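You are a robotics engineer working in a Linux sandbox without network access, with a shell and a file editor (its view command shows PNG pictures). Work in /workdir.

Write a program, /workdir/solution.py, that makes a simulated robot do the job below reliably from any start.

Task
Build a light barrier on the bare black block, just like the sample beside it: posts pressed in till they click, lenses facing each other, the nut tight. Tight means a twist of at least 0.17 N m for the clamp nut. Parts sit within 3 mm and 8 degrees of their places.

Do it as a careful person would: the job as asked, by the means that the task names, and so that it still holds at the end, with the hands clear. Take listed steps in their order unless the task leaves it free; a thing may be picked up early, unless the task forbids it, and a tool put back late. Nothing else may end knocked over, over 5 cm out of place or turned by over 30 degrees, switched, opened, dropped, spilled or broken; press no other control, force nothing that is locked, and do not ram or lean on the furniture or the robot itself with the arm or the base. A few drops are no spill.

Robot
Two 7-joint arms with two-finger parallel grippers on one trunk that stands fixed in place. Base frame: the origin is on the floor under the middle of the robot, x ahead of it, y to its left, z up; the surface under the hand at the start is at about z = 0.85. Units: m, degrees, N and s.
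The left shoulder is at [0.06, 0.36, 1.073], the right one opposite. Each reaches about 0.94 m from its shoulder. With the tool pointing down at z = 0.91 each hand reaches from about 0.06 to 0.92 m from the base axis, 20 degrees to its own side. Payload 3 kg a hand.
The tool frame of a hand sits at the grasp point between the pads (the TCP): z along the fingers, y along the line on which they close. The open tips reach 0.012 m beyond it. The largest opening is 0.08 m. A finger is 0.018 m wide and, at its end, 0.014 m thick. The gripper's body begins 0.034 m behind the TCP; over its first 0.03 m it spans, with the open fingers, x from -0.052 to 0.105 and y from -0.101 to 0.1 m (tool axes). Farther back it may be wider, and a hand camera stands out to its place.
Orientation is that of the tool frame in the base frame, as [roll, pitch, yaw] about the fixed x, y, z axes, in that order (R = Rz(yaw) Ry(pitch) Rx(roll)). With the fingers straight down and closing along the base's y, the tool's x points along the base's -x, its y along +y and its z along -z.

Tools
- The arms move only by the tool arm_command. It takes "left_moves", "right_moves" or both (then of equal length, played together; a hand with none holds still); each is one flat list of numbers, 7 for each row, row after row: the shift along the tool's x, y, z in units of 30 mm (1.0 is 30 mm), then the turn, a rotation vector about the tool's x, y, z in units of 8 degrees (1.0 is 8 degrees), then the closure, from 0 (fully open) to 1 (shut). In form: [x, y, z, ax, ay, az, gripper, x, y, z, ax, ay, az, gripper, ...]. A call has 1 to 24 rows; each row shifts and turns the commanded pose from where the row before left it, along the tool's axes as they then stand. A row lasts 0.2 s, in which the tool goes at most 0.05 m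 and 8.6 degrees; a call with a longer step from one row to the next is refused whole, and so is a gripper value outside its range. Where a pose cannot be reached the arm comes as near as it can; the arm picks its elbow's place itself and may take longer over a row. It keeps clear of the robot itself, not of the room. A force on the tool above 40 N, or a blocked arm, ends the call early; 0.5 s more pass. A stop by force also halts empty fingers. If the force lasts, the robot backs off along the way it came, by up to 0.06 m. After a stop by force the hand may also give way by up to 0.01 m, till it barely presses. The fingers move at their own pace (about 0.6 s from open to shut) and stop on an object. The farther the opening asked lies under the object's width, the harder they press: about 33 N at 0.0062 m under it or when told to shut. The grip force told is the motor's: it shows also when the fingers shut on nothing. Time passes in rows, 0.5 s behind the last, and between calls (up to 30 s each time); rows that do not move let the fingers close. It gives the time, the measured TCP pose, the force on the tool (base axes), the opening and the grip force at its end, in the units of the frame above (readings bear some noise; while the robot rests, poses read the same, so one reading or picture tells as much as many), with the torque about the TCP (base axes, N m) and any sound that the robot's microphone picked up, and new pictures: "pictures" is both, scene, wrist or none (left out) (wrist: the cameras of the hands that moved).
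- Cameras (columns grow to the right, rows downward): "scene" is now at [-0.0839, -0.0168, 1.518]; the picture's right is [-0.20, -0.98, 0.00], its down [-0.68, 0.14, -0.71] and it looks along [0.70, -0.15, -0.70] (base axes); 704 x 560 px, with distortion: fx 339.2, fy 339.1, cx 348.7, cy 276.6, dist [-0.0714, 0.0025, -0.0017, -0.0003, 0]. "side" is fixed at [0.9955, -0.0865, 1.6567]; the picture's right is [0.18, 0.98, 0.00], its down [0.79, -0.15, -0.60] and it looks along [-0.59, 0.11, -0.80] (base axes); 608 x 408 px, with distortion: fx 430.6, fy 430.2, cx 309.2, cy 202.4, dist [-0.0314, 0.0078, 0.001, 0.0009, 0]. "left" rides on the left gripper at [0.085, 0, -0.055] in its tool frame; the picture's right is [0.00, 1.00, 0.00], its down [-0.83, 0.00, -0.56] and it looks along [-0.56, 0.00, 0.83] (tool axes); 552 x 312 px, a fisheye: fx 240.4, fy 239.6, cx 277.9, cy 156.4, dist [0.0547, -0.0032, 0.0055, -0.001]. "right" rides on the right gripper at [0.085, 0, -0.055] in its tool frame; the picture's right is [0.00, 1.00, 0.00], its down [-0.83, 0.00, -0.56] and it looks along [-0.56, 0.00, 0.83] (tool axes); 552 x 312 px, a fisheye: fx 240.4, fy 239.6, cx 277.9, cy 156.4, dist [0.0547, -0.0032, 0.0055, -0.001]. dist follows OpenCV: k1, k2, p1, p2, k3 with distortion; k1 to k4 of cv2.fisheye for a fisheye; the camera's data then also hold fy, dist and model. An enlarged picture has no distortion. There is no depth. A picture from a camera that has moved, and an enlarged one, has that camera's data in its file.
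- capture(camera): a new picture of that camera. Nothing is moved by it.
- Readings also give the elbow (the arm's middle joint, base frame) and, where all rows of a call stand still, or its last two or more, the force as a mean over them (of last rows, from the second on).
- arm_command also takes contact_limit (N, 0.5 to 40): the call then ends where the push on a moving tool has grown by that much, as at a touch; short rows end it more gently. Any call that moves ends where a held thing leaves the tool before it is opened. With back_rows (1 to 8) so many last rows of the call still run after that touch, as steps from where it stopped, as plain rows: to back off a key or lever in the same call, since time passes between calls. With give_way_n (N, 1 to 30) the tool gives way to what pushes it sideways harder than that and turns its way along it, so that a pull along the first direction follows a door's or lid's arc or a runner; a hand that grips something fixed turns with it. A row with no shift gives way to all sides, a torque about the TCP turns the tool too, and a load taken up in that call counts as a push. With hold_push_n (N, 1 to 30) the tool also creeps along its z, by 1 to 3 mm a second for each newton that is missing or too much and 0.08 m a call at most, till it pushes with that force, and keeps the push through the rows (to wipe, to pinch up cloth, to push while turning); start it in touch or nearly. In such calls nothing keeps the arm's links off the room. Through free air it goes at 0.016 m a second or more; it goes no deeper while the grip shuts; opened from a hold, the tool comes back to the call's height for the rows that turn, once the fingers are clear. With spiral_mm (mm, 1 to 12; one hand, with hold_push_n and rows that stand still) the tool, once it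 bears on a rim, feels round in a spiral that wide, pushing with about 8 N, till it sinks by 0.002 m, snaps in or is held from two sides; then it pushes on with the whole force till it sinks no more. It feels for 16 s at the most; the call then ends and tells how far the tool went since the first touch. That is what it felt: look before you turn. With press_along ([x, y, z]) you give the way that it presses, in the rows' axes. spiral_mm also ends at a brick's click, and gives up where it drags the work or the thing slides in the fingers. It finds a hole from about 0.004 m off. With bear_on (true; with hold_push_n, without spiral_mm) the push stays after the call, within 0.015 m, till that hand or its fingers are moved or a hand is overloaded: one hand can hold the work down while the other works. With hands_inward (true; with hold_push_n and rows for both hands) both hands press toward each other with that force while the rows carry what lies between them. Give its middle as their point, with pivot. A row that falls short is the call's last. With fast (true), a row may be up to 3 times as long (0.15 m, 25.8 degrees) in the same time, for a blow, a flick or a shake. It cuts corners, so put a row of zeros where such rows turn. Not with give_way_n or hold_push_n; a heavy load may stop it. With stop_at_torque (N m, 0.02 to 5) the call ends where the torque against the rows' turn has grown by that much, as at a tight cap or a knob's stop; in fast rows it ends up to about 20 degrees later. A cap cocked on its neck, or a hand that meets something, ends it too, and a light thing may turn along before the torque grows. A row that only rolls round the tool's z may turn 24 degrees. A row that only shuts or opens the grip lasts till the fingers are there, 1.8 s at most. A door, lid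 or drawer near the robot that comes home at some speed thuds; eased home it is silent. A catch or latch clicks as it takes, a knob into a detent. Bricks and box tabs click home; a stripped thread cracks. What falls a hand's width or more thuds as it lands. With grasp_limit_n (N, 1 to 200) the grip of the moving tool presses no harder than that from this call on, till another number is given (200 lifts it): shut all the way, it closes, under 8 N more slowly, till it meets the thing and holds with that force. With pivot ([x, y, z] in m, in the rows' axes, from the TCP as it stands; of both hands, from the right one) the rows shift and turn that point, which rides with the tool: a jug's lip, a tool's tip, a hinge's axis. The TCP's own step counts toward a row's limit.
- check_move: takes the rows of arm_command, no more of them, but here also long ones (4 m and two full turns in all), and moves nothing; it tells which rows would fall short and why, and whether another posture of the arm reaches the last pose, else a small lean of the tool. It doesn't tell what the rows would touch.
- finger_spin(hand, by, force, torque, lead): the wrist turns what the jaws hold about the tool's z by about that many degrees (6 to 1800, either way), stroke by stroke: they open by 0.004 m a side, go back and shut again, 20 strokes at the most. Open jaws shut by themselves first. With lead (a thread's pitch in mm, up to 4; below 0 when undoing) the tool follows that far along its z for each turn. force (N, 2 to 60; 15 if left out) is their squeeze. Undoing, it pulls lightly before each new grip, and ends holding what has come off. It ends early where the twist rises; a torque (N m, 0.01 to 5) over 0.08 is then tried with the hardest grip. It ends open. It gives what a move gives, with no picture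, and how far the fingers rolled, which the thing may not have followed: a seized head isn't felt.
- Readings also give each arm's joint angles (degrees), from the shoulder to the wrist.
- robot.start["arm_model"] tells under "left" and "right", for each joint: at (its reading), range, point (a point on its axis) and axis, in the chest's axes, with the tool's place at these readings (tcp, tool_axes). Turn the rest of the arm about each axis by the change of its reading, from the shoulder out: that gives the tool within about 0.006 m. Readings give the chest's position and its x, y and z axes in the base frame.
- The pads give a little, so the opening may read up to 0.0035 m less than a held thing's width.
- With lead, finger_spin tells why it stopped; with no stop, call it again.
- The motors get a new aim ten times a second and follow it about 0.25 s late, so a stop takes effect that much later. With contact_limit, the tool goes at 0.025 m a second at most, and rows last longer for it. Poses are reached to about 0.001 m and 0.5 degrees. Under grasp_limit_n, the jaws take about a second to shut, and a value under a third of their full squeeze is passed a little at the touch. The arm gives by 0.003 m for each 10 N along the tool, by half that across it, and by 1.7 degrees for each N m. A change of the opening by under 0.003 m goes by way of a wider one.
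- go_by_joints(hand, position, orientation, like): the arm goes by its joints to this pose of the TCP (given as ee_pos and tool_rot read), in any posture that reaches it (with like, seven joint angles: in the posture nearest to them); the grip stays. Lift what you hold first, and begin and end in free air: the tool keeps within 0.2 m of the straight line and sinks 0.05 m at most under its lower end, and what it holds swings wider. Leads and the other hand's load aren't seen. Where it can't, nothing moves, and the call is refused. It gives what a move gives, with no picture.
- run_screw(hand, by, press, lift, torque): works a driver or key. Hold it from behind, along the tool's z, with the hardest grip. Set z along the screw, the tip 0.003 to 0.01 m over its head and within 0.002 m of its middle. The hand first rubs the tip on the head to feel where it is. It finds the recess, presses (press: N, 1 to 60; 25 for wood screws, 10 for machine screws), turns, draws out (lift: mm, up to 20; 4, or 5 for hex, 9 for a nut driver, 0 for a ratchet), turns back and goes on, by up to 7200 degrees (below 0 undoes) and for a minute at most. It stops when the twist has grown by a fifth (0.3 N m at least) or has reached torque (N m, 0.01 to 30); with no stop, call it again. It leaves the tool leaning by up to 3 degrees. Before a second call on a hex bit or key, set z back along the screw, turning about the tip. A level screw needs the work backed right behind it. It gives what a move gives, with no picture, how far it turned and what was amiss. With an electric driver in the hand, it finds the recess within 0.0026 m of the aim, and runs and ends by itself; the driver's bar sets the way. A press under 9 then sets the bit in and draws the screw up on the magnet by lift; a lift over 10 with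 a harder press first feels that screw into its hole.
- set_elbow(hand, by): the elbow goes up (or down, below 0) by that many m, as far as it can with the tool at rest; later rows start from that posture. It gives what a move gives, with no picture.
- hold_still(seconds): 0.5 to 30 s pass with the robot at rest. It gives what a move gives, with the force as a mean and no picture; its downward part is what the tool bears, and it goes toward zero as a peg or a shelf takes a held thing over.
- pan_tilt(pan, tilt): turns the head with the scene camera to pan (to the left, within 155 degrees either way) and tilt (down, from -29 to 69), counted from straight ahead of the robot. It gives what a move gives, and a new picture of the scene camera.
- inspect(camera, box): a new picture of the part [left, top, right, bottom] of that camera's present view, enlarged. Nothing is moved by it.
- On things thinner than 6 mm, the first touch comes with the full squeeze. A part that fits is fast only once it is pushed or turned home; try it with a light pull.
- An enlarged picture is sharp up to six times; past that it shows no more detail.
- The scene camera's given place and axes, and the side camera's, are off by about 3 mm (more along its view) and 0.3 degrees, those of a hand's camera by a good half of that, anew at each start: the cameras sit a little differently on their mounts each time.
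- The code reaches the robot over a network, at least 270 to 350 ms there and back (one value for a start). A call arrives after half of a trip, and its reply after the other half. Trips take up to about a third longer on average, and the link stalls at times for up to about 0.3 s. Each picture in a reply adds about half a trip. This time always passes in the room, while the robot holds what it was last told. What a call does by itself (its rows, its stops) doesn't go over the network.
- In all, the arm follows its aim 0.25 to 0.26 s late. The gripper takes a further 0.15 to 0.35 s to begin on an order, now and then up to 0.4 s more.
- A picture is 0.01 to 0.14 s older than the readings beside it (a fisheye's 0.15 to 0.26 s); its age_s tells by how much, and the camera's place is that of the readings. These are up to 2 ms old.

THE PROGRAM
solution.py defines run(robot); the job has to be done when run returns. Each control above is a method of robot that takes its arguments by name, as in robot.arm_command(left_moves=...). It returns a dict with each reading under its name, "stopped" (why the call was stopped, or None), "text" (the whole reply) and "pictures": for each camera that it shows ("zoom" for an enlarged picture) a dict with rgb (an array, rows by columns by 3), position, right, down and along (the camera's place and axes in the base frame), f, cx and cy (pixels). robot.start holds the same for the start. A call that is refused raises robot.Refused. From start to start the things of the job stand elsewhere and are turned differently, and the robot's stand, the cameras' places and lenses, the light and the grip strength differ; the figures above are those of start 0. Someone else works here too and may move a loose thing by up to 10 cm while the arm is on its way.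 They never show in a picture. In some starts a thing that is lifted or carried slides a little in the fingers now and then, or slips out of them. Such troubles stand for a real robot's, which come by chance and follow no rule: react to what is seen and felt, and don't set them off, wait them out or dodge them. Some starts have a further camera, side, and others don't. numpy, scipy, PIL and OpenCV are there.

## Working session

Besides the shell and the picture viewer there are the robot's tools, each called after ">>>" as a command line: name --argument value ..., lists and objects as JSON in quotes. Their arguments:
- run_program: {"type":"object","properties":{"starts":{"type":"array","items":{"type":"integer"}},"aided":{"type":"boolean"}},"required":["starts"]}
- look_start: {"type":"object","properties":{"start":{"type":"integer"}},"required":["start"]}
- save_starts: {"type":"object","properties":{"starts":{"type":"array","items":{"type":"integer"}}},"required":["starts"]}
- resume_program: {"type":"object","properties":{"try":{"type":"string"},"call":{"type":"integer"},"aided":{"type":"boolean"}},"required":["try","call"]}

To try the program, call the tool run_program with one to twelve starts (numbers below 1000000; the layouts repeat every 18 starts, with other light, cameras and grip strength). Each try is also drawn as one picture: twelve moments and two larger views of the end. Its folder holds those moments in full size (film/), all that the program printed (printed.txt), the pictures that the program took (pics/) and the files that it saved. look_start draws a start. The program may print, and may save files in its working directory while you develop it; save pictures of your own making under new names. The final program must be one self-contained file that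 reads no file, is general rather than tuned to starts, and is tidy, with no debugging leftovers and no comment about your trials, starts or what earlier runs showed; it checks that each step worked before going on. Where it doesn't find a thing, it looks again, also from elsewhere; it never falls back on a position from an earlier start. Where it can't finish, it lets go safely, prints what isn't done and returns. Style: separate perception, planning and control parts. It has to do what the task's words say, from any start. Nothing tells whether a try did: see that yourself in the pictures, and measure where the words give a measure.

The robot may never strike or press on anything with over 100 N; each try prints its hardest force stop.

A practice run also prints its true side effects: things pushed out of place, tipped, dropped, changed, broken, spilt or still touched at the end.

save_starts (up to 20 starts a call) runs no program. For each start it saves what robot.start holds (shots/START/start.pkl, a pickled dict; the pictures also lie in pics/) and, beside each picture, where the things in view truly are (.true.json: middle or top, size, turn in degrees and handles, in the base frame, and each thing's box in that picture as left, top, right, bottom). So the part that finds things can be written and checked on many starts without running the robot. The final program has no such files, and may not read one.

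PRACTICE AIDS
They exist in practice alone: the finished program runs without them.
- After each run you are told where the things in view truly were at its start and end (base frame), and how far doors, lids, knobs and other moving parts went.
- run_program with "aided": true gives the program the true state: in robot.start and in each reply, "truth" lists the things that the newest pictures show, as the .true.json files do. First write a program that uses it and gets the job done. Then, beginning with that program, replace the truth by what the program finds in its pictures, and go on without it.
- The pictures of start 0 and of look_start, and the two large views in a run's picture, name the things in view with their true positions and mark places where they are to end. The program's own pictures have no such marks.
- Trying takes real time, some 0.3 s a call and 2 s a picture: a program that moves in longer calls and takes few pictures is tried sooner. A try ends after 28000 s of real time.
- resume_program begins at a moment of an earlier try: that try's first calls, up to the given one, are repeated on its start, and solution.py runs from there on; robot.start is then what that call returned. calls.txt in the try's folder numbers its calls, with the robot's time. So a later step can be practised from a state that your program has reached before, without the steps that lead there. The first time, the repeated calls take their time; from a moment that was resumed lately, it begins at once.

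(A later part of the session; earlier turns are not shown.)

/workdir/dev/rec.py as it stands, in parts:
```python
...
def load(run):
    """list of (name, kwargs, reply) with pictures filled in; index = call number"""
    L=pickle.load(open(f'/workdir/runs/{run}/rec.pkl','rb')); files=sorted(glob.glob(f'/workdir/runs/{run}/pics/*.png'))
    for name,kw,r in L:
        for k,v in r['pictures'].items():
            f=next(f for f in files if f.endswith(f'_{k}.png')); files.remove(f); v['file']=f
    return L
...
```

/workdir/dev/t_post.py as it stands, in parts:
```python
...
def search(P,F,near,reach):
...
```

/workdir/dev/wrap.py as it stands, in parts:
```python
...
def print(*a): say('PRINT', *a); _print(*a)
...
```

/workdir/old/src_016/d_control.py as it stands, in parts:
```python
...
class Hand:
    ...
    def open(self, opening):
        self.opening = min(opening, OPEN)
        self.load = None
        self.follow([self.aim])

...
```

```bash
cd /workdir/dev && python3 - <<'E'
import pickle
for run,a,b in (('030_start142',268,400),('032_start16',240,305),('020_start15',262,300),('020_start4',260,300),('024_start8',380,420)):
    L=pickle.load(open(f'/workdir/runs/{run}/rec.pkl','rb'))
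    print('==',run); last=None
    for i,(n,kw,r) in enumerate(L[a:b],a):
        ts=[{k:v for k,v in t.items() if k not in('box','size','boxes','name')} for t in (r.get('truth') or []) if 'post' in t['name'] and 'holder' not in t['name']]
        s=str(ts)
        if ts and s!=last: print(i,s[:330]); last=s
E
```

```text
== 030_start142
268 [{'centre': [0.541, -0.071, 0.909], 'yaw': 34.0, 'tilt': 0, 'foot_top_z': [0.878, 0.939]}, {'centre': [0.607, -0.026, 0.909], 'yaw': 34.0, 'tilt': 0, 'foot_top_z': [0.878, 0.939]}]
277 [{'centre': [0.541, -0.071, 0.909], 'yaw': 34.0, 'tilt': 0, 'foot_top_z': [0.878, 0.939]}, {'centre': [0.607, -0.026, 0.909], 'yaw': 34.0, 'tilt': 1, 'foot_top_z': [0.878, 0.939]}]
279 [{'centre': [0.541, -0.071, 0.909], 'yaw': 34.0, 'tilt': 0, 'foot_top_z': [0.878, 0.939]}, {'centre': [0.607, -0.025, 0.908], 'yaw': 34.0, 'tilt': 0, 'foot_top_z': [0.878, 0.939]}]
348 [{'centre': [0.541, -0.071, 0.909], 'yaw': 35.0, 'tilt': 0, 'foot_top_z': [0.878, 0.939]}, {'centre': [0.607, -0.025, 0.908], 'yaw': 34.0, 'tilt': 0, 'foot_top_z': [0.878, 0.939]}]
== 032_start16
240 [{'centre': [0.7, -0.063, 0.888], 'yaw': -52.0, 'tilt': 0, 'foot_top_z': [0.858, 0.919]}, {'centre': [0.73, -0.101, 0.899], 'yaw': -52.0, 'tilt': 1, 'foot_top_z': [0.868, 0.93]}]
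241 [{'centre': [0.692, -0.059, 0.888], 'yaw': -48.0, 'tilt': 0, 'foot_top_z': [0.858, 0.919]}, {'centre': [0.674, -0.018, 0.922], 'yaw': 35.0, 'tilt': 1, 'foot_top_z': [0.891, 0.952]}]
242 [{'centre': [0.692, -0.059, 0.888], 'yaw': -48.0, 'tilt': 0, 'foot_top_z': [0.858, 0.919]}, {'centre': [0.673, -0.019, 0.922], 'yaw': 35.0, 'tilt': 1, 'foot_top_z': [0.891, 0.952]}]
243 [{'centre': [0.692, -0.059, 0.888], 'yaw': -48.0, 'tilt': 0, 'foot_top_z': [0.858, 0.919]}, {'centre': [0.673, -0.019, 0.909], 'yaw': 35.0, 'tilt': 0, 'foot_top_z': [0.878, 0.939]}]
244 [{'centre': [0.692, -0.059, 0.888], 'yaw': -48.0, 'tilt': 0, 'foot_top_z': [0.858, 0.919]}, {'centre': [0.673, -0.019, 0.909], 'yaw': 35.0, 'tilt': 1, 'foot_top_z': [0.878, 0.939]}]
245 [{'centre': [0.692, -0.059, 0.888], 'yaw': -48.0, 'tilt': 0, 'foot_top_z': [0.858, 0.919]}, {'centre': [0.672, -0.019, 0.914], 'yaw': 35.0, 'tilt': 1, 'foot_top_z': [0.883, 0.945]}]
246 [{'centre': [0.692, -0.059, 0.888], 'yaw': -48.0, 'tilt': 0, 'foot_top_z': [0.858, 0.919]}, {'centre': [0.672, -0.019, 0.912], 'yaw': 35.0, 'tilt': 1, 'foot_top_z': [0.881, 0.942]}]
247 [{'centre': [0.692, -0.059, 0.888], 'yaw': -48.0, 'tilt': 0, 'foot_top_z': [0.858, 0.919]}, {'centre': [0.673, -0.018, 0.91], 'yaw': 36.0, 'tilt': 0, 'foot_top_z': [0.879, 0.94]}]
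262 [{'centre': [0.691, -0.06, 0.889], 'yaw': -48.0, 'tilt': 0, 'foot_top_z': [0.858, 0.919]}, {'centre': [0.673, -0.018, 0.91], 'yaw': 36.0, 'tilt': 0, 'foot_top_z': [0.879, 0.94]}]
263 [{'centre': [0.692, -0.059, 0.914], 'yaw': -48.0, 'tilt': 0, 'foot_top_z': [0.883, 0.944]}, {'centre': [0.673, -0.018, 0.91], 'yaw': 36.0, 'tilt': 0, 'foot_top_z': [0.879, 0.94]}]
264 [{'centre': [0.607, -0.065, 0.936], 'yaw': 35.0, 'tilt': 1, 'foot_top_z': [0.905, 0.966]}, {'centre': [0.673, -0.018, 0.91], 'yaw': 36.0, 'tilt': 0, 'foot_top_z': [0.879, 0.94]}]
265 [{'centre': [0.607, -0.065, 0.935], 'yaw': 35.0, 'tilt': 0, 'foot_top_z': [0.905, 0.966]}, {'centre': [0.673, -0.018, 0.91], 'yaw': 36.0, 'tilt': 0, 'foot_top_z': [0.879, 0.94]}]
266 [{'centre': [0.608, -0.064, 0.92], 'yaw': 35.0, 'tilt': 0, 'foot_top_z': [0.889, 0.95]}, {'centre': [0.673, -0.018, 0.91], 'yaw': 36.0, 'tilt': 0, 'foot_top_z': [0.879, 0.94]}]
267 [{'centre': [0.608, -0.065, 0.921], 'yaw': 35.0, 'tilt': 0, 'foot_top_z': [0.89, 0.951]}, {'centre': [0.673, -0.018, 0.91], 'yaw': 36.0, 'tilt': 0, 'foot_top_z': [0.879, 0.94]}]
268 [{'centre': [0.608, -0.065, 0.92], 'yaw': 35.0, 'tilt': 0, 'foot_top_z': [0.89, 0.951]}, {'centre': [0.673, -0.018, 0.91], 'yaw': 36.0, 'tilt': 0, 'foot_top_z': [0.879, 0.94]}]
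269 [{'centre': [0.608, -0.065, 0.909], 'yaw': 36.0, 'tilt': 0, 'foot_top_z': [0.878, 0.939]}, {'centre': [0.673, -0.019, 0.91], 'yaw': 36.0, 'tilt': 0, 'foot_top_z': [0.879, 0.94]}]
298 [{'centre': [0.608, -0.065, 0.909], 'yaw': 36.0, 'tilt': 0, 'foot_top_z': [0.878, 0.939]}, {'centre': [0.673, -0.019, 0.909], 'yaw': 35.0, 'tilt': 0, 'foot_top_z': [0.878, 0.939]}]
== 020_start15
262 [{'centre': [0.554, 0.133, 0.909], 'yaw': -39.0, 'tilt': 0, 'foot_top_z': [0.878, 0.939]}, {'centre': [0.492, 0.183, 0.909], 'yaw': -39.0, 'tilt': 0, 'foot_top_z': [0.878, 0.939]}]
271 [{'centre': [0.554, 0.133, 0.909], 'yaw': -39.0, 'tilt': 0, 'foot_top_z': [0.878, 0.939]}, {'centre': [0.491, 0.183, 0.909], 'yaw': -39.0, 'tilt': 1, 'foot_top_z': [0.878, 0.939]}]
272 [{'centre': [0.554, 0.133, 0.909], 'yaw': -39.0, 'tilt': 0, 'foot_top_z': [0.878, 0.939]}, {'centre': [0.491, 0.183, 0.909], 'yaw': -39.0, 'tilt': 0, 'foot_top_z': [0.878, 0.939]}]
273 [{'centre': [0.554, 0.133, 0.909], 'yaw': -39.0, 'tilt': 0, 'foot_top_z': [0.878, 0.939]}, {'centre': [0.492, 0.183, 0.908], 'yaw': -39.0, 'tilt': 0, 'foot_top_z': [0.878, 0.939]}]
== 020_start4
260 [{'centre': [0.615, 0.085, 0.909], 'yaw': -44.0, 'tilt': 0, 'foot_top_z': [0.878, 0.939]}, {'centre': [0.673, 0.03, 0.909], 'yaw': -44.0, 'tilt': 0, 'foot_top_z': [0.878, 0.939]}]
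268 [{'centre': [0.615, 0.085, 0.909], 'yaw': -44.0, 'tilt': 1, 'foot_top_z': [0.878, 0.939]}, {'centre': [0.673, 0.03, 0.909], 'yaw': -44.0, 'tilt': 0, 'foot_top_z': [0.878, 0.939]}]
270 [{'centre': [0.615, 0.085, 0.908], 'yaw': -44.0, 'tilt': 0, 'foot_top_z': [0.878, 0.939]}, {'centre': [0.673, 0.03, 0.909], 'yaw': -44.0, 'tilt': 0, 'foot_top_z': [0.878, 0.939]}]
== 024_start8
380 [{'centre': [0.579, 0.143, 0.909], 'yaw': -57.0, 'tilt': 0, 'foot_top_z': [0.878, 0.939]}, {'centre': [0.536, 0.21, 0.909], 'yaw': -57.0, 'tilt': 0, 'foot_top_z': [0.878, 0.939]}]
395 [{'centre': [0.579, 0.143, 0.909], 'yaw': -57.0, 'tilt': 0, 'foot_top_z': [0.878, 0.939]}, {'centre': [0.536, 0.21, 0.908], 'yaw': -57.0, 'tilt': 0, 'foot_top_z': [0.878, 0.939]}]
```

```bash
cd /workdir && python3 - <<'E'
import pickle,glob,re,collections,numpy as np
rows=collections.defaultdict(list)
for f in sorted(glob.glob('runs/0[23]*/rec.pkl')):
    L=pickle.load(open(f,'rb'))
    if any(n=='inspect' and r.get('heard') for n,kw,r in L): print('inspect heard',f)
    part={}
    cur=None
    for l in open(f.replace('rec.pkl','log.txt')):
        m=re.match(r'\s*([\d.]+) #(\d+) (.*)',l)
        if not m: continue
        if m[3].startswith('plan_step'): cur=m[3].split()[1] if 'clamp' not in m[3] else m[3].split()[2]
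        if m[3].startswith('press'): part[int(m[2])]=(cur,re.search(r'z ([-\d.]+)',m[3])[1])
    for i,(n,kw,r) in enumerate(L):
        if 'spiral_mm' in kw and i in part:
            m=re.search(r'first touch: \[(.*?)\]',r['text'])
            v=np.array(m[1].split(','),float)*1e3 if m else np.full(3,np.nan)
            p=part[i][0]; p='head' if p in('sender','receiver') else p
            rows[p].append((round(v[2],1),round(np.hypot(*v[:2]),1),part[i][1],r.get('heard') or '',round(r['t']-L[i-1][2].get('t',L[i-2][2].get('t',0)),1)))
for p,v in rows.items():
    print(p,len(v)); print(' '.join(f'({a},{b},{c}{"," if d else ""}{d})' for a,b,c,d,e in sorted(v)))
E
```

```text
amplifier 52
(-5.1,1.1,28.6) (-4.7,1.5,28.2) (-4.7,1.7,27.8) (-4.6,1.2,27.9) (-4.6,1.3,29.2) (-4.4,1.0,27.9) (-4.4,1.4,30.7) (-4.3,0.9,28.0) (-4.3,1.1,27.8) (-4.3,1.1,28.0) (-4.2,1.1,28.8) (-1.8,0.9,28.1) (-0.5,0.2,27.6) (-0.5,0.2,30.3) (-0.3,0.6,30.5) (-0.1,0.2,29.4) (-0.1,0.8,28.5) (-0.1,0.8,31.1) (-0.1,1.3,31.0) (0.0,0.3,28.4) (0.0,0.4,27.9) (0.0,0.6,28.1) (0.0,0.8,28.1) (0.0,0.8,28.1) (0.0,0.8,28.5) (0.0,0.8,30.8) (0.0,1.1,27.9) (0.1,0.2,27.8) (0.1,0.5,28.5) (0.1,0.7,28.2) (0.1,0.7,28.2) (0.1,0.9,28.0) (0.1,0.9,28.1) (0.1,0.9,28.2) (0.1,1.2,33.5) (0.1,1.4,28.1) (0.1,1.6,31.1) (0.2,0.5,28.0) (0.2,0.5,28.1) (0.2,0.5,28.8) (0.2,0.6,27.5) (0.2,0.6,28.1) (0.2,0.6,28.5) (0.2,0.9,28.0) (0.2,0.9,28.4) (0.2,1.2,30.8) (0.2,1.6,31.7) (0.3,0.6,28.2) (0.3,0.7,28.2) (0.3,1.0,28.2) (0.3,1.1,31.0) (0.4,1.5,30.9)
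strap 42
(-22.2,4.9,45.5) (-22.1,3.6,46.0) (-20.9,1.0,45.8) (-20.6,0.5,46.2) (-20.5,0.6,45.9) (-20.5,0.7,45.9) (-20.5,1.0,46.7) (-20.3,0.3,45.9) (-20.3,0.5,46.2) (-9.2,0.1,46.0) (-9.2,0.6,45.3) (-9.2,0.6,46.2) (-9.1,0.3,45.8) (-9.1,0.9,45.7) (-9.0,0.0,46.0) (-0.5,0.7,45.2) (-0.3,1.0,45.7) (-0.1,0.7,45.9) (0.0,0.4,45.8) (0.0,0.4,45.9) (0.0,0.4,46.0) (0.0,0.4,46.2) (0.0,0.5,46.0) (0.0,0.5,46.2) (0.0,0.6,46.1) (0.0,0.7,46.1) (0.0,0.9,45.9) (0.0,0.9,46.9) (0.0,1.1,45.9) (0.0,1.3,45.9) (0.0,1.5,46.0) (0.0,1.5,46.1) (0.0,1.7,46.1) (0.1,0.4,45.2) (0.1,0.4,45.7) (0.1,0.4,46.1) (0.1,0.4,46.3) (0.1,0.6,46.1) (0.1,0.8,46.2) (0.1,0.8,47.0) (0.1,1.3,46.2) (0.3,1.7,46.0)
nut 44
(-7.4,1.9,59.0) (-6.0,1.6,61.3) (-5.7,1.0,60.9) (-5.5,1.3,61.0) (-5.5,12.2,63.1) (-0.6,2.1,69.3) (-0.4,0.5,60.6) (-0.3,1.9,58.2) (-0.2,0.0,60.9) (-0.2,0.0,61.0) (-0.2,1.3,60.6) (-0.2,1.3,61.3) (-0.1,0.0,60.9) (-0.1,0.0,61.0) (-0.1,0.0,61.0) (-0.1,0.0,61.2) (-0.1,0.1,60.9) (-0.1,0.1,61.0) (-0.1,0.6,61.1) (-0.1,0.7,61.0) (0.0,0.0,60.5) (0.0,0.0,60.7) (0.0,0.0,60.8) (0.0,0.0,60.9) (0.0,0.0,60.9) (0.0,0.0,60.9) (0.0,0.0,61.0) (0.0,0.0,61.0) (0.0,0.0,61.1) (0.0,0.0,61.1) (0.0,0.0,61.1) (0.0,0.0,61.1) (0.0,0.0,61.2) (0.0,0.0,61.2) (0.0,0.1,60.8) (0.0,0.1,60.9) (0.0,0.1,61.0) (0.0,0.1,61.0) (0.0,0.1,61.1) (0.0,0.1,61.1) (0.0,0.1,61.1) (0.0,0.9,60.7) (0.1,1.2,61.3) (0.2,0.8,70.0)
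post 115
(-7.5,0.9,27.9,snap) (-7.4,0.9,27.8,snap) (-7.4,0.9,28.2,snap) (-7.3,0.6,27.7,snap) (-7.2,0.6,28.1,snap) (-7.2,0.7,27.9,snap) (-7.2,0.8,28.0,snap) (-7.1,0.5,27.9,snap) (-7.1,0.5,28.1,snap) (-6.9,0.4,27.9,snap) (-5.9,0.3,32.3) (-4.6,2.5,34.5) (-3.9,3.4,35.0) (-3.5,0.4,35.0) (-2.6,0.5,32.8) (-2.4,3.4,36.3) (-1.9,0.4,33.9) (-1.3,0.5,36.5) (-1.2,0.3,33.9) (-0.8,0.4,27.9,snap) (-0.8,0.4,28.1,snap) (-0.7,0.1,28.0,snap) (-0.7,0.2,27.7,snap) (-0.7,0.2,28.2,snap) (nan,nan,38.1) (nan,nan,37.1) (nan,nan,39.1) (nan,nan,37.4) (nan,nan,41.0) (nan,nan,39.7) (nan,nan,35.3) (nan,nan,40.1) (-0.7,0.3,28.2,snap) (-0.7,0.7,35.2) (0.1,0.1,33.6) (nan,nan,32.4) (nan,nan,34.5) (nan,nan,34.0) (nan,nan,33.3) (-3.4,2.2,34.4) (-3.3,3.6,34.7) (-2.4,0.4,34.0) (-2.1,2.4,35.7) (-0.2,0.1,34.5) (-0.1,0.1,34.3) (nan,nan,33.8) (-0.2,0.1,34.0) (0.1,0.1,32.7) (nan,nan,31.9) (nan,nan,33.6) (nan,nan,33.1) (-1.9,0.8,33.5) (-0.8,0.3,34.4) (0.1,0.5,35.7) (nan,nan,35.6) (0.4,3.7,38.0) (9.3,4.4,44.5) (nan,nan,33.3) (-7.9,1.4,28.3,snap) (-7.8,1.1,27.9,snap) (-7.8,1.6,28.1,snap) (-7.6,0.9,28.1,snap) (-7.6,1.0,28.0,snap) (-7.5,1.0,27.7,snap) (-7.3,0.5,28.4,snap) (-7.3,0.7,28.0,snap) (-7.3,0.8,28.2,snap) (-7.2,0.3,28.1,snap) (-7.2,0.5,27.7,snap) (-7.2,0.5,27.8,snap) (-7.2,0.5,28.0,snap) (-7.2,0.5,28.0,snap) (-7.2,0.5,28.1,snap) (-7.2,0.5,28.1,snap) (-7.1,0.7,28.0,snap) (-0.8,0.1,27.8,snap) (-0.2,0.2,33.8) (nan,nan,34.2) (-7.2,0.4,28.1,snap) (-7.2,0.6,28.1,snap) (-7.2,0.6,28.3,snap) (-7.1,0.2,28.1,snap) (-7.1,0.4,28.0,snap) (-7.0,0.6,28.1,snap) (-6.9,0.3,28.3,snap) (-6.7,0.3,28.1,snap) (-0.8,0.1,27.9,snap) (-0.8,0.1,36.8,snap) (-0.8,0.2,28.0,snap) (-0.8,0.2,28.1,snap) (-0.8,0.2,28.1,snap) (-0.8,0.2,28.1,snap) (-0.8,0.2,28.2,snap) (-0.8,0.3,27.8,snap) (-0.8,0.3,27.9,snap) (-0.8,0.3,28.0,snap) (-0.8,0.3,28.2,snap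) (-0.8,0.3,28.4,snap) (-0.8,0.3,28.8,snap) (-0.8,0.4,27.4,snap) (-0.8,0.4,27.7,snap) (-0.8,0.4,28.0,snap) (-0.8,0.4,28.1,snap) (-0.8,0.5,28.0,snap) (-0.8,0.5,28.1,snap) (-0.8,0.5,28.2,snap) (-0.7,0.0,28.1,snap) (-0.7,0.2,27.9,snap) (-0.7,0.2,28.0,snap) (-0.7,0.2,28.2,snap) (-0.7,0.3,28.0,snap) (-0.7,0.3,28.2,snap) (-0.7,0.3,28.5,snap) (-0.7,0.4,28.0,snap) (-0.7,0.6,26.9,snap)
head 76
(-8.0,1.7,80.2) (-7.9,1.2,79.7) (-7.9,1.2,79.9) (-7.8,0.6,79.7) (-7.8,1.0,80.1) (-7.8,1.1,79.9) (-7.8,1.5,80.5) (-7.8,1.7,80.1) (-7.7,0.8,80.2) (-7.7,1.0,80.0) (-7.6,1.1,80.0) (-7.6,1.2,80.2) (-7.5,0.5,79.8) (-7.5,0.7,80.3) (-7.5,0.9,80.0) (-7.5,1.1,80.1) (-7.5,1.4,79.9) (-7.4,0.7,79.8) (-7.4,0.7,80.1) (-7.4,0.8,80.0) (-7.4,0.8,80.5) (-7.3,0.4,80.2) (-7.3,0.9,80.1) (-7.3,0.9,80.2) (-7.3,1.2,80.4) (-7.3,2.3,81.7) (-7.2,0.1,80.1) (-7.2,0.7,80.0) (-7.2,0.7,80.8) (-7.2,0.9,80.2) (-7.2,1.1,80.1) (-7.2,1.3,80.1) (-7.1,0.3,80.1) (-7.1,0.6,80.2) (-7.0,0.2,79.9) (-7.0,0.2,79.9) (-7.0,0.4,80.1) (-7.0,0.5,80.2) (-7.0,0.5,80.3) (-7.0,0.6,80.3) (-7.0,2.1,83.2) (-6.7,0.1,80.2) (-6.7,0.7,81.0) (-5.3,0.1,83.2) (-1.7,0.9,81.3) (-1.6,1.0,81.4,pop) (-1.5,0.4,81.4) (-1.5,0.6,80.8) (-0.7,0.5,80.3,snap) (-0.3,0.6,80.0) (-0.1,0.8,80.0) (-0.1,1.3,80.0,pop) (-0.1,1.5,79.7,pop) (0.0,0.6,80.1) (0.0,0.7,81.7) (0.0,0.8,80.0) (0.0,0.8,80.1) (0.0,0.8,80.1) (0.0,0.9,80.1) (0.0,0.9,80.2) (0.0,1.0,80.0,pop) (0.1,0.4,80.0) (0.1,0.4,80.1) (0.1,0.4,80.1) (0.1,0.6,80.2) (0.1,0.6,80.3) (0.1,0.7,80.1) (0.1,0.7,80.1) (0.1,0.7,80.4) (0.1,0.7,80.6) (0.1,0.8,80.1) (0.1,0.8,80.4) (0.1,0.9,78.5) (0.1,0.9,79.9) (0.2,0.8,80.4) (0.2,0.9,80.3)
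```

```bash
cd /workdir && sed -n 1,345p src/c_plan.py
```

```text
# ======================================================================================
# Planning
# ======================================================================================

SHOULDERS = {'left': np.array([60, 360, 1073.0]), 'right': np.array([60, -360, 1073.0])}
MIRROR = {'left': 1, 'right': -1}
FINGERS_DOWN = frame(pitch=180)
CAMERA_MOUNT = frame(85, 0, -55, yaw=90, roll=-34.235)
UPPER_ARM, FOREARM = 326.6, 392.8
WIND_LIMIT = 147            # how far the last joint may turn from the middle of its range
BEND_LIMIT = -20            # how far the joint before it may bend back
STRETCH_LIMIT = 710         # how far the wrist may be from the shoulder
TILT_LIMIT = 72             # how far the fingers may point away from straight down
OPEN = 80.0
FINGERTIP = np.array([9, 14, 12])   # its outer corner when the fingers are shut
FINGER_ROOM = 12            # how much wider than a part the fingers open
NOWHERE = np.zeros((0, 3))


# ---- The arms and the hands ----------------------------------------------------------------

def tool_pose(x, y, z, heading, lean=0.0):
    """Fingers down and leaning towards `heading`, which is also the way the hand's camera looks."""
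    return frame(x, y, z, heading, -lean) @ FINGERS_DOWN


def parking_pose(side):
    return tool_pose(360, 430 * MIRROR[side], TABLE + 300, 0)


def ready_pose(side):
    return tool_pose(630, 150 * MIRROR[side], TABLE + 230, 0)


def easy_posture(side, tool):
    """Rough joint angles for a pose with the fingers down, with the elbow straight up."""
    return [-MIRROR[side] * bearing(side, tool[:3, 3]), 10, 0, 100, 0, 70, wind_of(side, tool) - 45]


def backed_off(tool, distance):
    """The pose from which the pads come down to this one without moving sideways."""
    return frame(*distance * unit([0, 0, 1] - tool[2, 1] * tool[:3, 1])) @ tool


def heading_of(tool):
    return np.degrees(np.arctan2(-tool[0, 1], tool[1, 1]))


def bearing(side, point):
    return np.degrees(np.arctan2(*(point[:2] - SHOULDERS[side][:2])[::-1]))


def wind_of(side, tool):
    """About how far the last joint stands from the middle of its range."""
    return wrap(MIRROR[side] * (heading_of(tool) - bearing(side, tool[:3, 3])) + 45)


def heading_at(side, point, wind):
    return bearing(side, point) + MIRROR[side] * (wind - 45)


def wrist_of(side, tool):
    """The way from the shoulder to the wrist, and how far the last joint is from the middle of its range."""
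    axis = tool[:3, 2]
    reach = tool[:3, 3] - 207 * axis - SHOULDERS[side]
    outward = reach - (reach @ axis) * axis
    outward /= norm(outward)
    roll = np.degrees(np.arctan2(-outward @ tool[:3, 1], -outward @ tool[:3, 0]))
    return reach - 88 * outward, max(abs(wrap(MIRROR[side] * roll + 45)), abs(wind_of(side, tool)))


def bend_of(wrist, tool):
    """About how far the fingers point inward from the line of the forearm, with the elbow straight up."""
    stretch = norm(wrist)
    dip = np.arccos((stretch ** 2 + FOREARM ** 2 - UPPER_ARM ** 2) / (2 * stretch * FOREARM))
    outward = np.arctan2(tool[:2, 2] @ wrist[:2] / norm(wrist[:2]), -tool[2, 2])
    return 78 - np.degrees(dip - np.arcsin(wrist[2] / stretch) + outward)


def strain(side, tool):
    """How awkward a pose is for an arm: 0 where it is easy, infinite where it is out of reach."""
    wrist, wind = wrist_of(side, tool)
    stretch, tilt = norm(wrist), 180 - tilt_of(tool)
    if not 235 < stretch < STRETCH_LIMIT or wind > WIND_LIMIT or tilt > TILT_LIMIT:
        return np.inf
    bend = bend_of(wrist, tool)
    if bend < BEND_LIMIT:
        return np.inf
    return (max(stretch - 680, 270 - stretch, 0) / 25 + max(wind - 125, 0) / 20 + max(10 - bend, 0) / 8
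            + tilt / 45 + max(tilt - 45, 0) / 8)


def hand_boxes(opening, stroke=0):
    """The room that a hand takes up, as (low, high) corners in the tool's frame: fingers, then body.

    The fingers may open further by `stroke`.
    """
    shut, wide = opening / 2, (opening + stroke) / 2
    fingers = [((-9, shut, -10), (9, wide + 14, 12)), ((-11, shut, -34), (11, wide + 26, -10))]
    fingers += [((x0, -y1, z0), (x1, -y0, z1)) for (x0, y0, z0), (x1, y1, z1) in fingers]
    body = [((-22, -103, -60), (22, 103, -36)), ((-30, -103, -105), (30, 103, -60)), ((-53, -21, -105), (0, 21, -38)),
            ((65, -16, -80), (106, 16, -34)), ((0, -7, -105), (80, 7, -60)), ((-65, -65, -295), (65, 65, -105))]
    return np.array(fingers + body, float)


def headroom(pose, boxes):
    """How high above the table the lowest corner of these boxes is."""
    return pose[2, 3] + np.minimum(boxes[:, 0] * pose[2, :3], boxes[:, 1] * pose[2, :3]).sum(1).min() - TABLE


def clears_table(tool, boxes):
    return headroom(tool, boxes[:4]) >= 0.9 and headroom(tool, boxes[4:]) >= 3.5


def gaps(points, pose, boxes):
    """The least distance, up to 15, from the points to each of the boxes given in the frame `pose`."""
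    local = np.float32(pose[:3, :3].T @ points.T - (pose[:3, 3] @ pose[:3, :3])[:, None])
    lows, highs = np.float32(boxes).transpose(1, 0, 2)[..., None]
    local = local[:, ((local > lows.min(0) - 15) & (local < highs.max(0) + 15)).all(0)]
    local = np.ascontiguousarray(local)
    outside = local - np.clip(local, lows, highs)
    return np.sqrt((outside * outside).sum(1).min(1, initial=15 ** 2))


def awkwardness(side, tool, width, obstacles, margin, stroke=FINGER_ROOM):
    """How awkward it is to come down to this pose round a part; infinite if it cannot be done.

    The fingers would like to keep `margin` away from the obstacles.
    """
    boxes = hand_boxes(width, stroke)
    if not clears_table(tool, boxes):
        return np.inf
    cost = max(strain(side, tool), strain(side, raised(tool, max(TABLE + 125 - tool[2, 3], 0))))
    leaning = tool[2, 2] > -0.999
    for height in (0, 15, 30, 50) if leaning else (0,):
        if cost == np.inf:
            return cost
        room = gaps(obstacles, backed_off(tool, height), boxes)
        if room[:4].min() < 1.2 or room[4:].min() < 3.5:
            return np.inf
        if height == 0:
            tips, body = headroom(tool, boxes[:4]), min(headroom(tool, boxes[4:]), *room[4:])
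            cost += max(3 - tips, 0) / 4 + max(10 - body, 0) / 3 + max(margin - room[:4].min(), 0) ** 2 / 5
    if leaning and norm(obstacles - SHOULDERS[side] - wrist_of(side, tool)[0], axis=1).min() < 100:
        return np.inf
    return cost


# ---- The things on the table ---------------------------------------------------------------

def surface(box, spacing=5.0):
    """Points on the faces of a box."""
    points = grid(*(np.linspace(low, high, int((high - low) / spacing) + 2) for low, high in zip(*box)))
    return points[(np.isclose(points, box[0]) | np.isclose(points, box[1])).any(1)]


BLOCK_POINTS = np.concatenate([surface(BLOCK, 7), *map(surface, BLOCK_FITTINGS)])
HOLDER_POINTS = np.concatenate([surface(HOLDER), *map(surface, HOLDER_FITTINGS)])
PART_POINTS = {part: surface(part.box) for part in (*COLOURED_PARTS, POST)}


@dataclass
class World:
    """What is known of the things on the table."""
    block: np.ndarray = None
    sample: np.ndarray = None
    holder: np.ndarray = None
    design: tuple = DESIGN                                      # the sample's parts and their seats
    mounted: list = field(default_factory=list)                 # those of them that are on the block
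    loose: dict = field(default_factory=dict)                   # part: its pose; a post only if out of the holder
    stocked: list = field(default_factory=lambda: list(HOLDER_SEATS))
    clutter: np.ndarray = field(default_factory=NOWHERE.copy)   # points on other things
    bare_table: np.ndarray = field(default_factory=NOWHERE.copy)
    mishaps: list = field(default_factory=list)                 # poses of the tool at which a step failed

    def placed(self, but=None):
        """Every part that is not in a hand, with its pose, but for the one at the pose `but`."""
        parts = list(self.loose.items())
        for base, seats in ((self.block, self.mounted), (self.sample, self.design),
                            (self.holder, [(POST, seat) for seat in self.stocked])):
            parts += [(part, base @ seat) for part, seat in seats if base is not None]
        return [(part, pose) for part, pose in parts if but is None or apart(pose, but) > 2]

    def bases(self):
        """The pose, the body, the fittings and the points of the block, the sample and the holder."""
        shapes = [(BLOCK, BLOCK_FITTINGS, BLOCK_POINTS)] * 2 + [(HOLDER, HOLDER_FITTINGS, HOLDER_POINTS)]
        return [(pose, *shape) for pose, shape in zip((self.block, self.sample, self.holder), shapes)
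                if pose is not None]

    def obstacles(self, but=None):
        return np.concatenate([self.clutter, *(carry(pose, points) for pose, *_, points in self.bases()),
                               *(carry(pose, PART_POINTS[part]) for part, pose in self.placed(but))])

    def controller(self):
        """Points on top of the controller."""
        return self.clutter[self.clutter[:, 2] > TABLE + 120]

    def table_points(self):
        """Points that are sure to be over the table."""
        return np.concatenate([self.bare_table, *(carry(pose, points) for pose, *_, points in self.bases())])

    def solids(self, but):
        """The corners of the parts, the fittings, the sample, and the controller with its plugs."""
        solids = [carry(pose, corners_of(box)) for pose, _, fittings, _ in self.bases() for box in fittings]
        solids += [carry(pose, part.hull) for part, pose in self.placed(but)]
        solids.append(carry(self.sample, corners_of(BLOCK + [[-2, -2, 0], [2, 2, 0]])))
        surround = np.concatenate([ring(0, 0, 0, 25, 8), ring(0, 0, -95, 65, 8), ring(0, 0, -130, 65, 8)])
        return solids + [(self.controller()[:, None] + surround).reshape(-1, 3)] * bool(len(self.controller()))

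    def opaque_parts(self, but=None):
        return [carry(pose, part.hull) for part, pose in self.placed(but) if part is not POST]

    def rivals(self, part):
        """The corners of the other parts that have about the colour of this loose one."""
        return [carry(pose, other.hull) for other, pose in self.placed(self.loose.get(part))
                if other is part or {other, part} == {AMPLIFIER, NUT}]

    def take(self, part, pose):
        """Notes that the part at this pose is now in a hand."""
        if self.loose.pop(part, None) is None:
            self.stocked = [seat for seat in self.stocked if apart(self.holder @ seat, pose) > 10]


# ---- Routes and views ----------------------------------------------------------------------

def between(side, start, end, step=40.0, turn=8.0):
    """Poses on the straight way from `start` to `end`, turning the way that the wrist allows."""
    winds = wind_of(side, start), wind_of(side, end)
    leans = [Rotation.from_matrix((frame(yaw=-heading_of(pose)) @ pose)[:3, :3]) for pose in (start, end)]
    change = (leans[1] * leans[0].inv()).as_rotvec()
    swing = MIRROR[side] * (winds[1] - winds[0]) + bearing(side, end[:3, 3]) - bearing(side, start[:3, 3])
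    if apart(start, end) < 60 and twist(start, end) < 20:
        swing = wrap(swing)
    count = int(max(apart(start, end) / step, (abs(swing) + np.degrees(norm(change))) / turn)) + 1
    poses = []
    for share in np.arange(1, count + 1) / count:
        pose = frame(*(start[:3, 3] + share * (end[:3, 3] - start[:3, 3])), heading_of(start) + share * swing)
        pose[:3, :3] = pose[:3, :3] @ (Rotation.from_rotvec(share * change) * leans[0]).as_matrix()
        poses.append(pose)
    return poses


def through(side, corners, step, turn):
    """Poses on the way through the corners. Each corner comes twice, so that the arm does not cut it."""
    poses = [corners[0]]
    for corner in corners[1:]:
        if apart(poses[-1], corner) > 0.5 or twist(poses[-1], corner) > 0.5:
            poses += between(side, poses[-1], corner, step, turn) + [corner]
    return poses


def plan_route(side, start, goal, obstacles, opening, load=None):
    """Waypoints up, across and down, as low as is clear of things.

    `load` is the part in the hand and its pose in the tool's frame.
    """
    boxes = hand_boxes(opening)

    def clear(tool):
        shapes = [(tool, boxes)] + ([(tool @ load[1], load[0].box[None])] if load else [])
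        return all(headroom(*shape) > 20 and gaps(obstacles, *shape).min() > 11 for shape in shapes)

    def overstretch(corners):
        return max(norm(wrist_of(side, pose)[0]) for pose in through(side, corners, 20, 8)) - STRETCH_LIMIT - 3

    inward = unit(SHOULDERS[side][:2] - (start[:2, 3] + goal[:2, 3]) / 2)
    for height in min(start[2, 3], goal[2, 3]) + np.arange(0, 260, 8):
        first, last = (raised(pose, max(height - pose[2, 3], 0)) for pose in (start, goal))
        if clear(first) and clear(last):
            bends = [frame(*bend * inward) for bend in (0, 30, 60, 100, 150)]
            ways = [[first, bend @ first, bend @ last, last] for bend in bends]
            corners = next((way for way in ways if overstretch(way) < 0), ways[-1])
            if all(map(clear, through(side, corners, 12, 7))):
                return [start, *corners, goal]
    raise Trouble(f'there is no clear way for the {side} hand')


def viewpoints(side, point, heading, height, obstacles):
    """Yields (tool, cost) for the poses, turned by steps from `heading`, from which a hand sees a point."""
    boxes = hand_boxes(OPEN)
    inward = unit(SHOULDERS[side][:2] - point[:2])
    others = obstacles[norm(obstacles - point, axis=1) > 30] - point
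    for turn, back in itertools.product(range(-180, 180, 15), (0, 25, 50, 75, 100, 130, -30, -60)):
        tool = tool_pose(*(point[:2] + back * inward), point[2] + height, heading + turn)
        while gaps(obstacles, tool, boxes).min() < 12:
            tool = raised(tool, 8)
        camera = tool @ CAMERA_MOUNT
        right, down, ahead = carry(inv(camera), point)
        if (abs(right) < 0.5 * ahead and -0.3 < down / ahead < 0.33
                and max(strain(side, tool), strain(side, raised(tool, 30))) < np.inf):
            sight = unit(camera[:3, 3] - point)
            depth = others @ sight
            blocking = np.sum((depth > 0) & (norm(others - depth[:, None] * sight, axis=1) < 12))
            yield tool, abs(back) + 100 * bool(blocking) + min(blocking, 60)


def best_view(side, views):
    tool, _ = min(views, key=lambda view: view[1], default=(None, None))
    if tool is None:
        raise NoView(f'the {side} hand cannot get a view')
    return tool


def plan_look(side, point, heading, height, obstacles):
    """A pose, turned as nearly to `heading` as may be, from which a hand sees the point."""
    return best_view(side, ((tool, cost + abs(wrap(heading_of(tool) - heading)))
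                            for tool, cost in viewpoints(side, point, heading, height, obstacles)))


def plan_fresh_look(side, now, point, height, obstacles, pictures):
    """A pose, not far for the wrist from `now`, from which a hand sees a point otherwise than in the pictures."""
    def staleness(tool):
        sight = unit((tool @ CAMERA_MOUNT)[:3, 3] - point)
        return 400 * max([0.7 - norm(sight - unit(picture.eye - point)) for picture in pictures] + [0])

    def effort(tool):
        return abs(wind_of(side, tool) - wind_of(side, now)) / 10 + abs(wind_of(side, tool)) / 8

    return best_view(side, ((tool, cost + staleness(tool) + effort(tool))
                            for tool, cost in viewpoints(side, point, heading_of(now), height, obstacles)))


def search_places(world, middle):
    """Places on the table round a point, in widening rings. The inner ones come twice."""
    inner = [middle, *ring(*middle, 110, 6)]
    table = world.table_points()
    return [place for place in [middle, *inner, *ring(*middle, 220, 11), *inner]
            if norm((table - place)[:, :2], axis=1).min() < 60
            and norm((world.controller() - place)[:, :2], axis=1).min(initial=99) > 50]


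def quarters(area):
    """Four overlapping pieces of an area."""
    halves = [((low, low + 0.6 * (high - low)), (high - 0.6 * (high - low), high)) for low, high in area]
    return list(itertools.product(*halves))


# ---- Grasps and transfers ------------------------------------------------------------------

LEANS = (0, 8, -8, 15, -15, 22, -22, 29, -29, 35, -35, 43, -43)
DEPTHS = (8, 6, 4.5, 3, 1, -2)      # how far the fingertips reach below a part's core
SHIFTS = (0, 4, -4, 8, -8, 15, -15, 22, -22)
SKEWS = (0, 20, -20, 35, -35)
```

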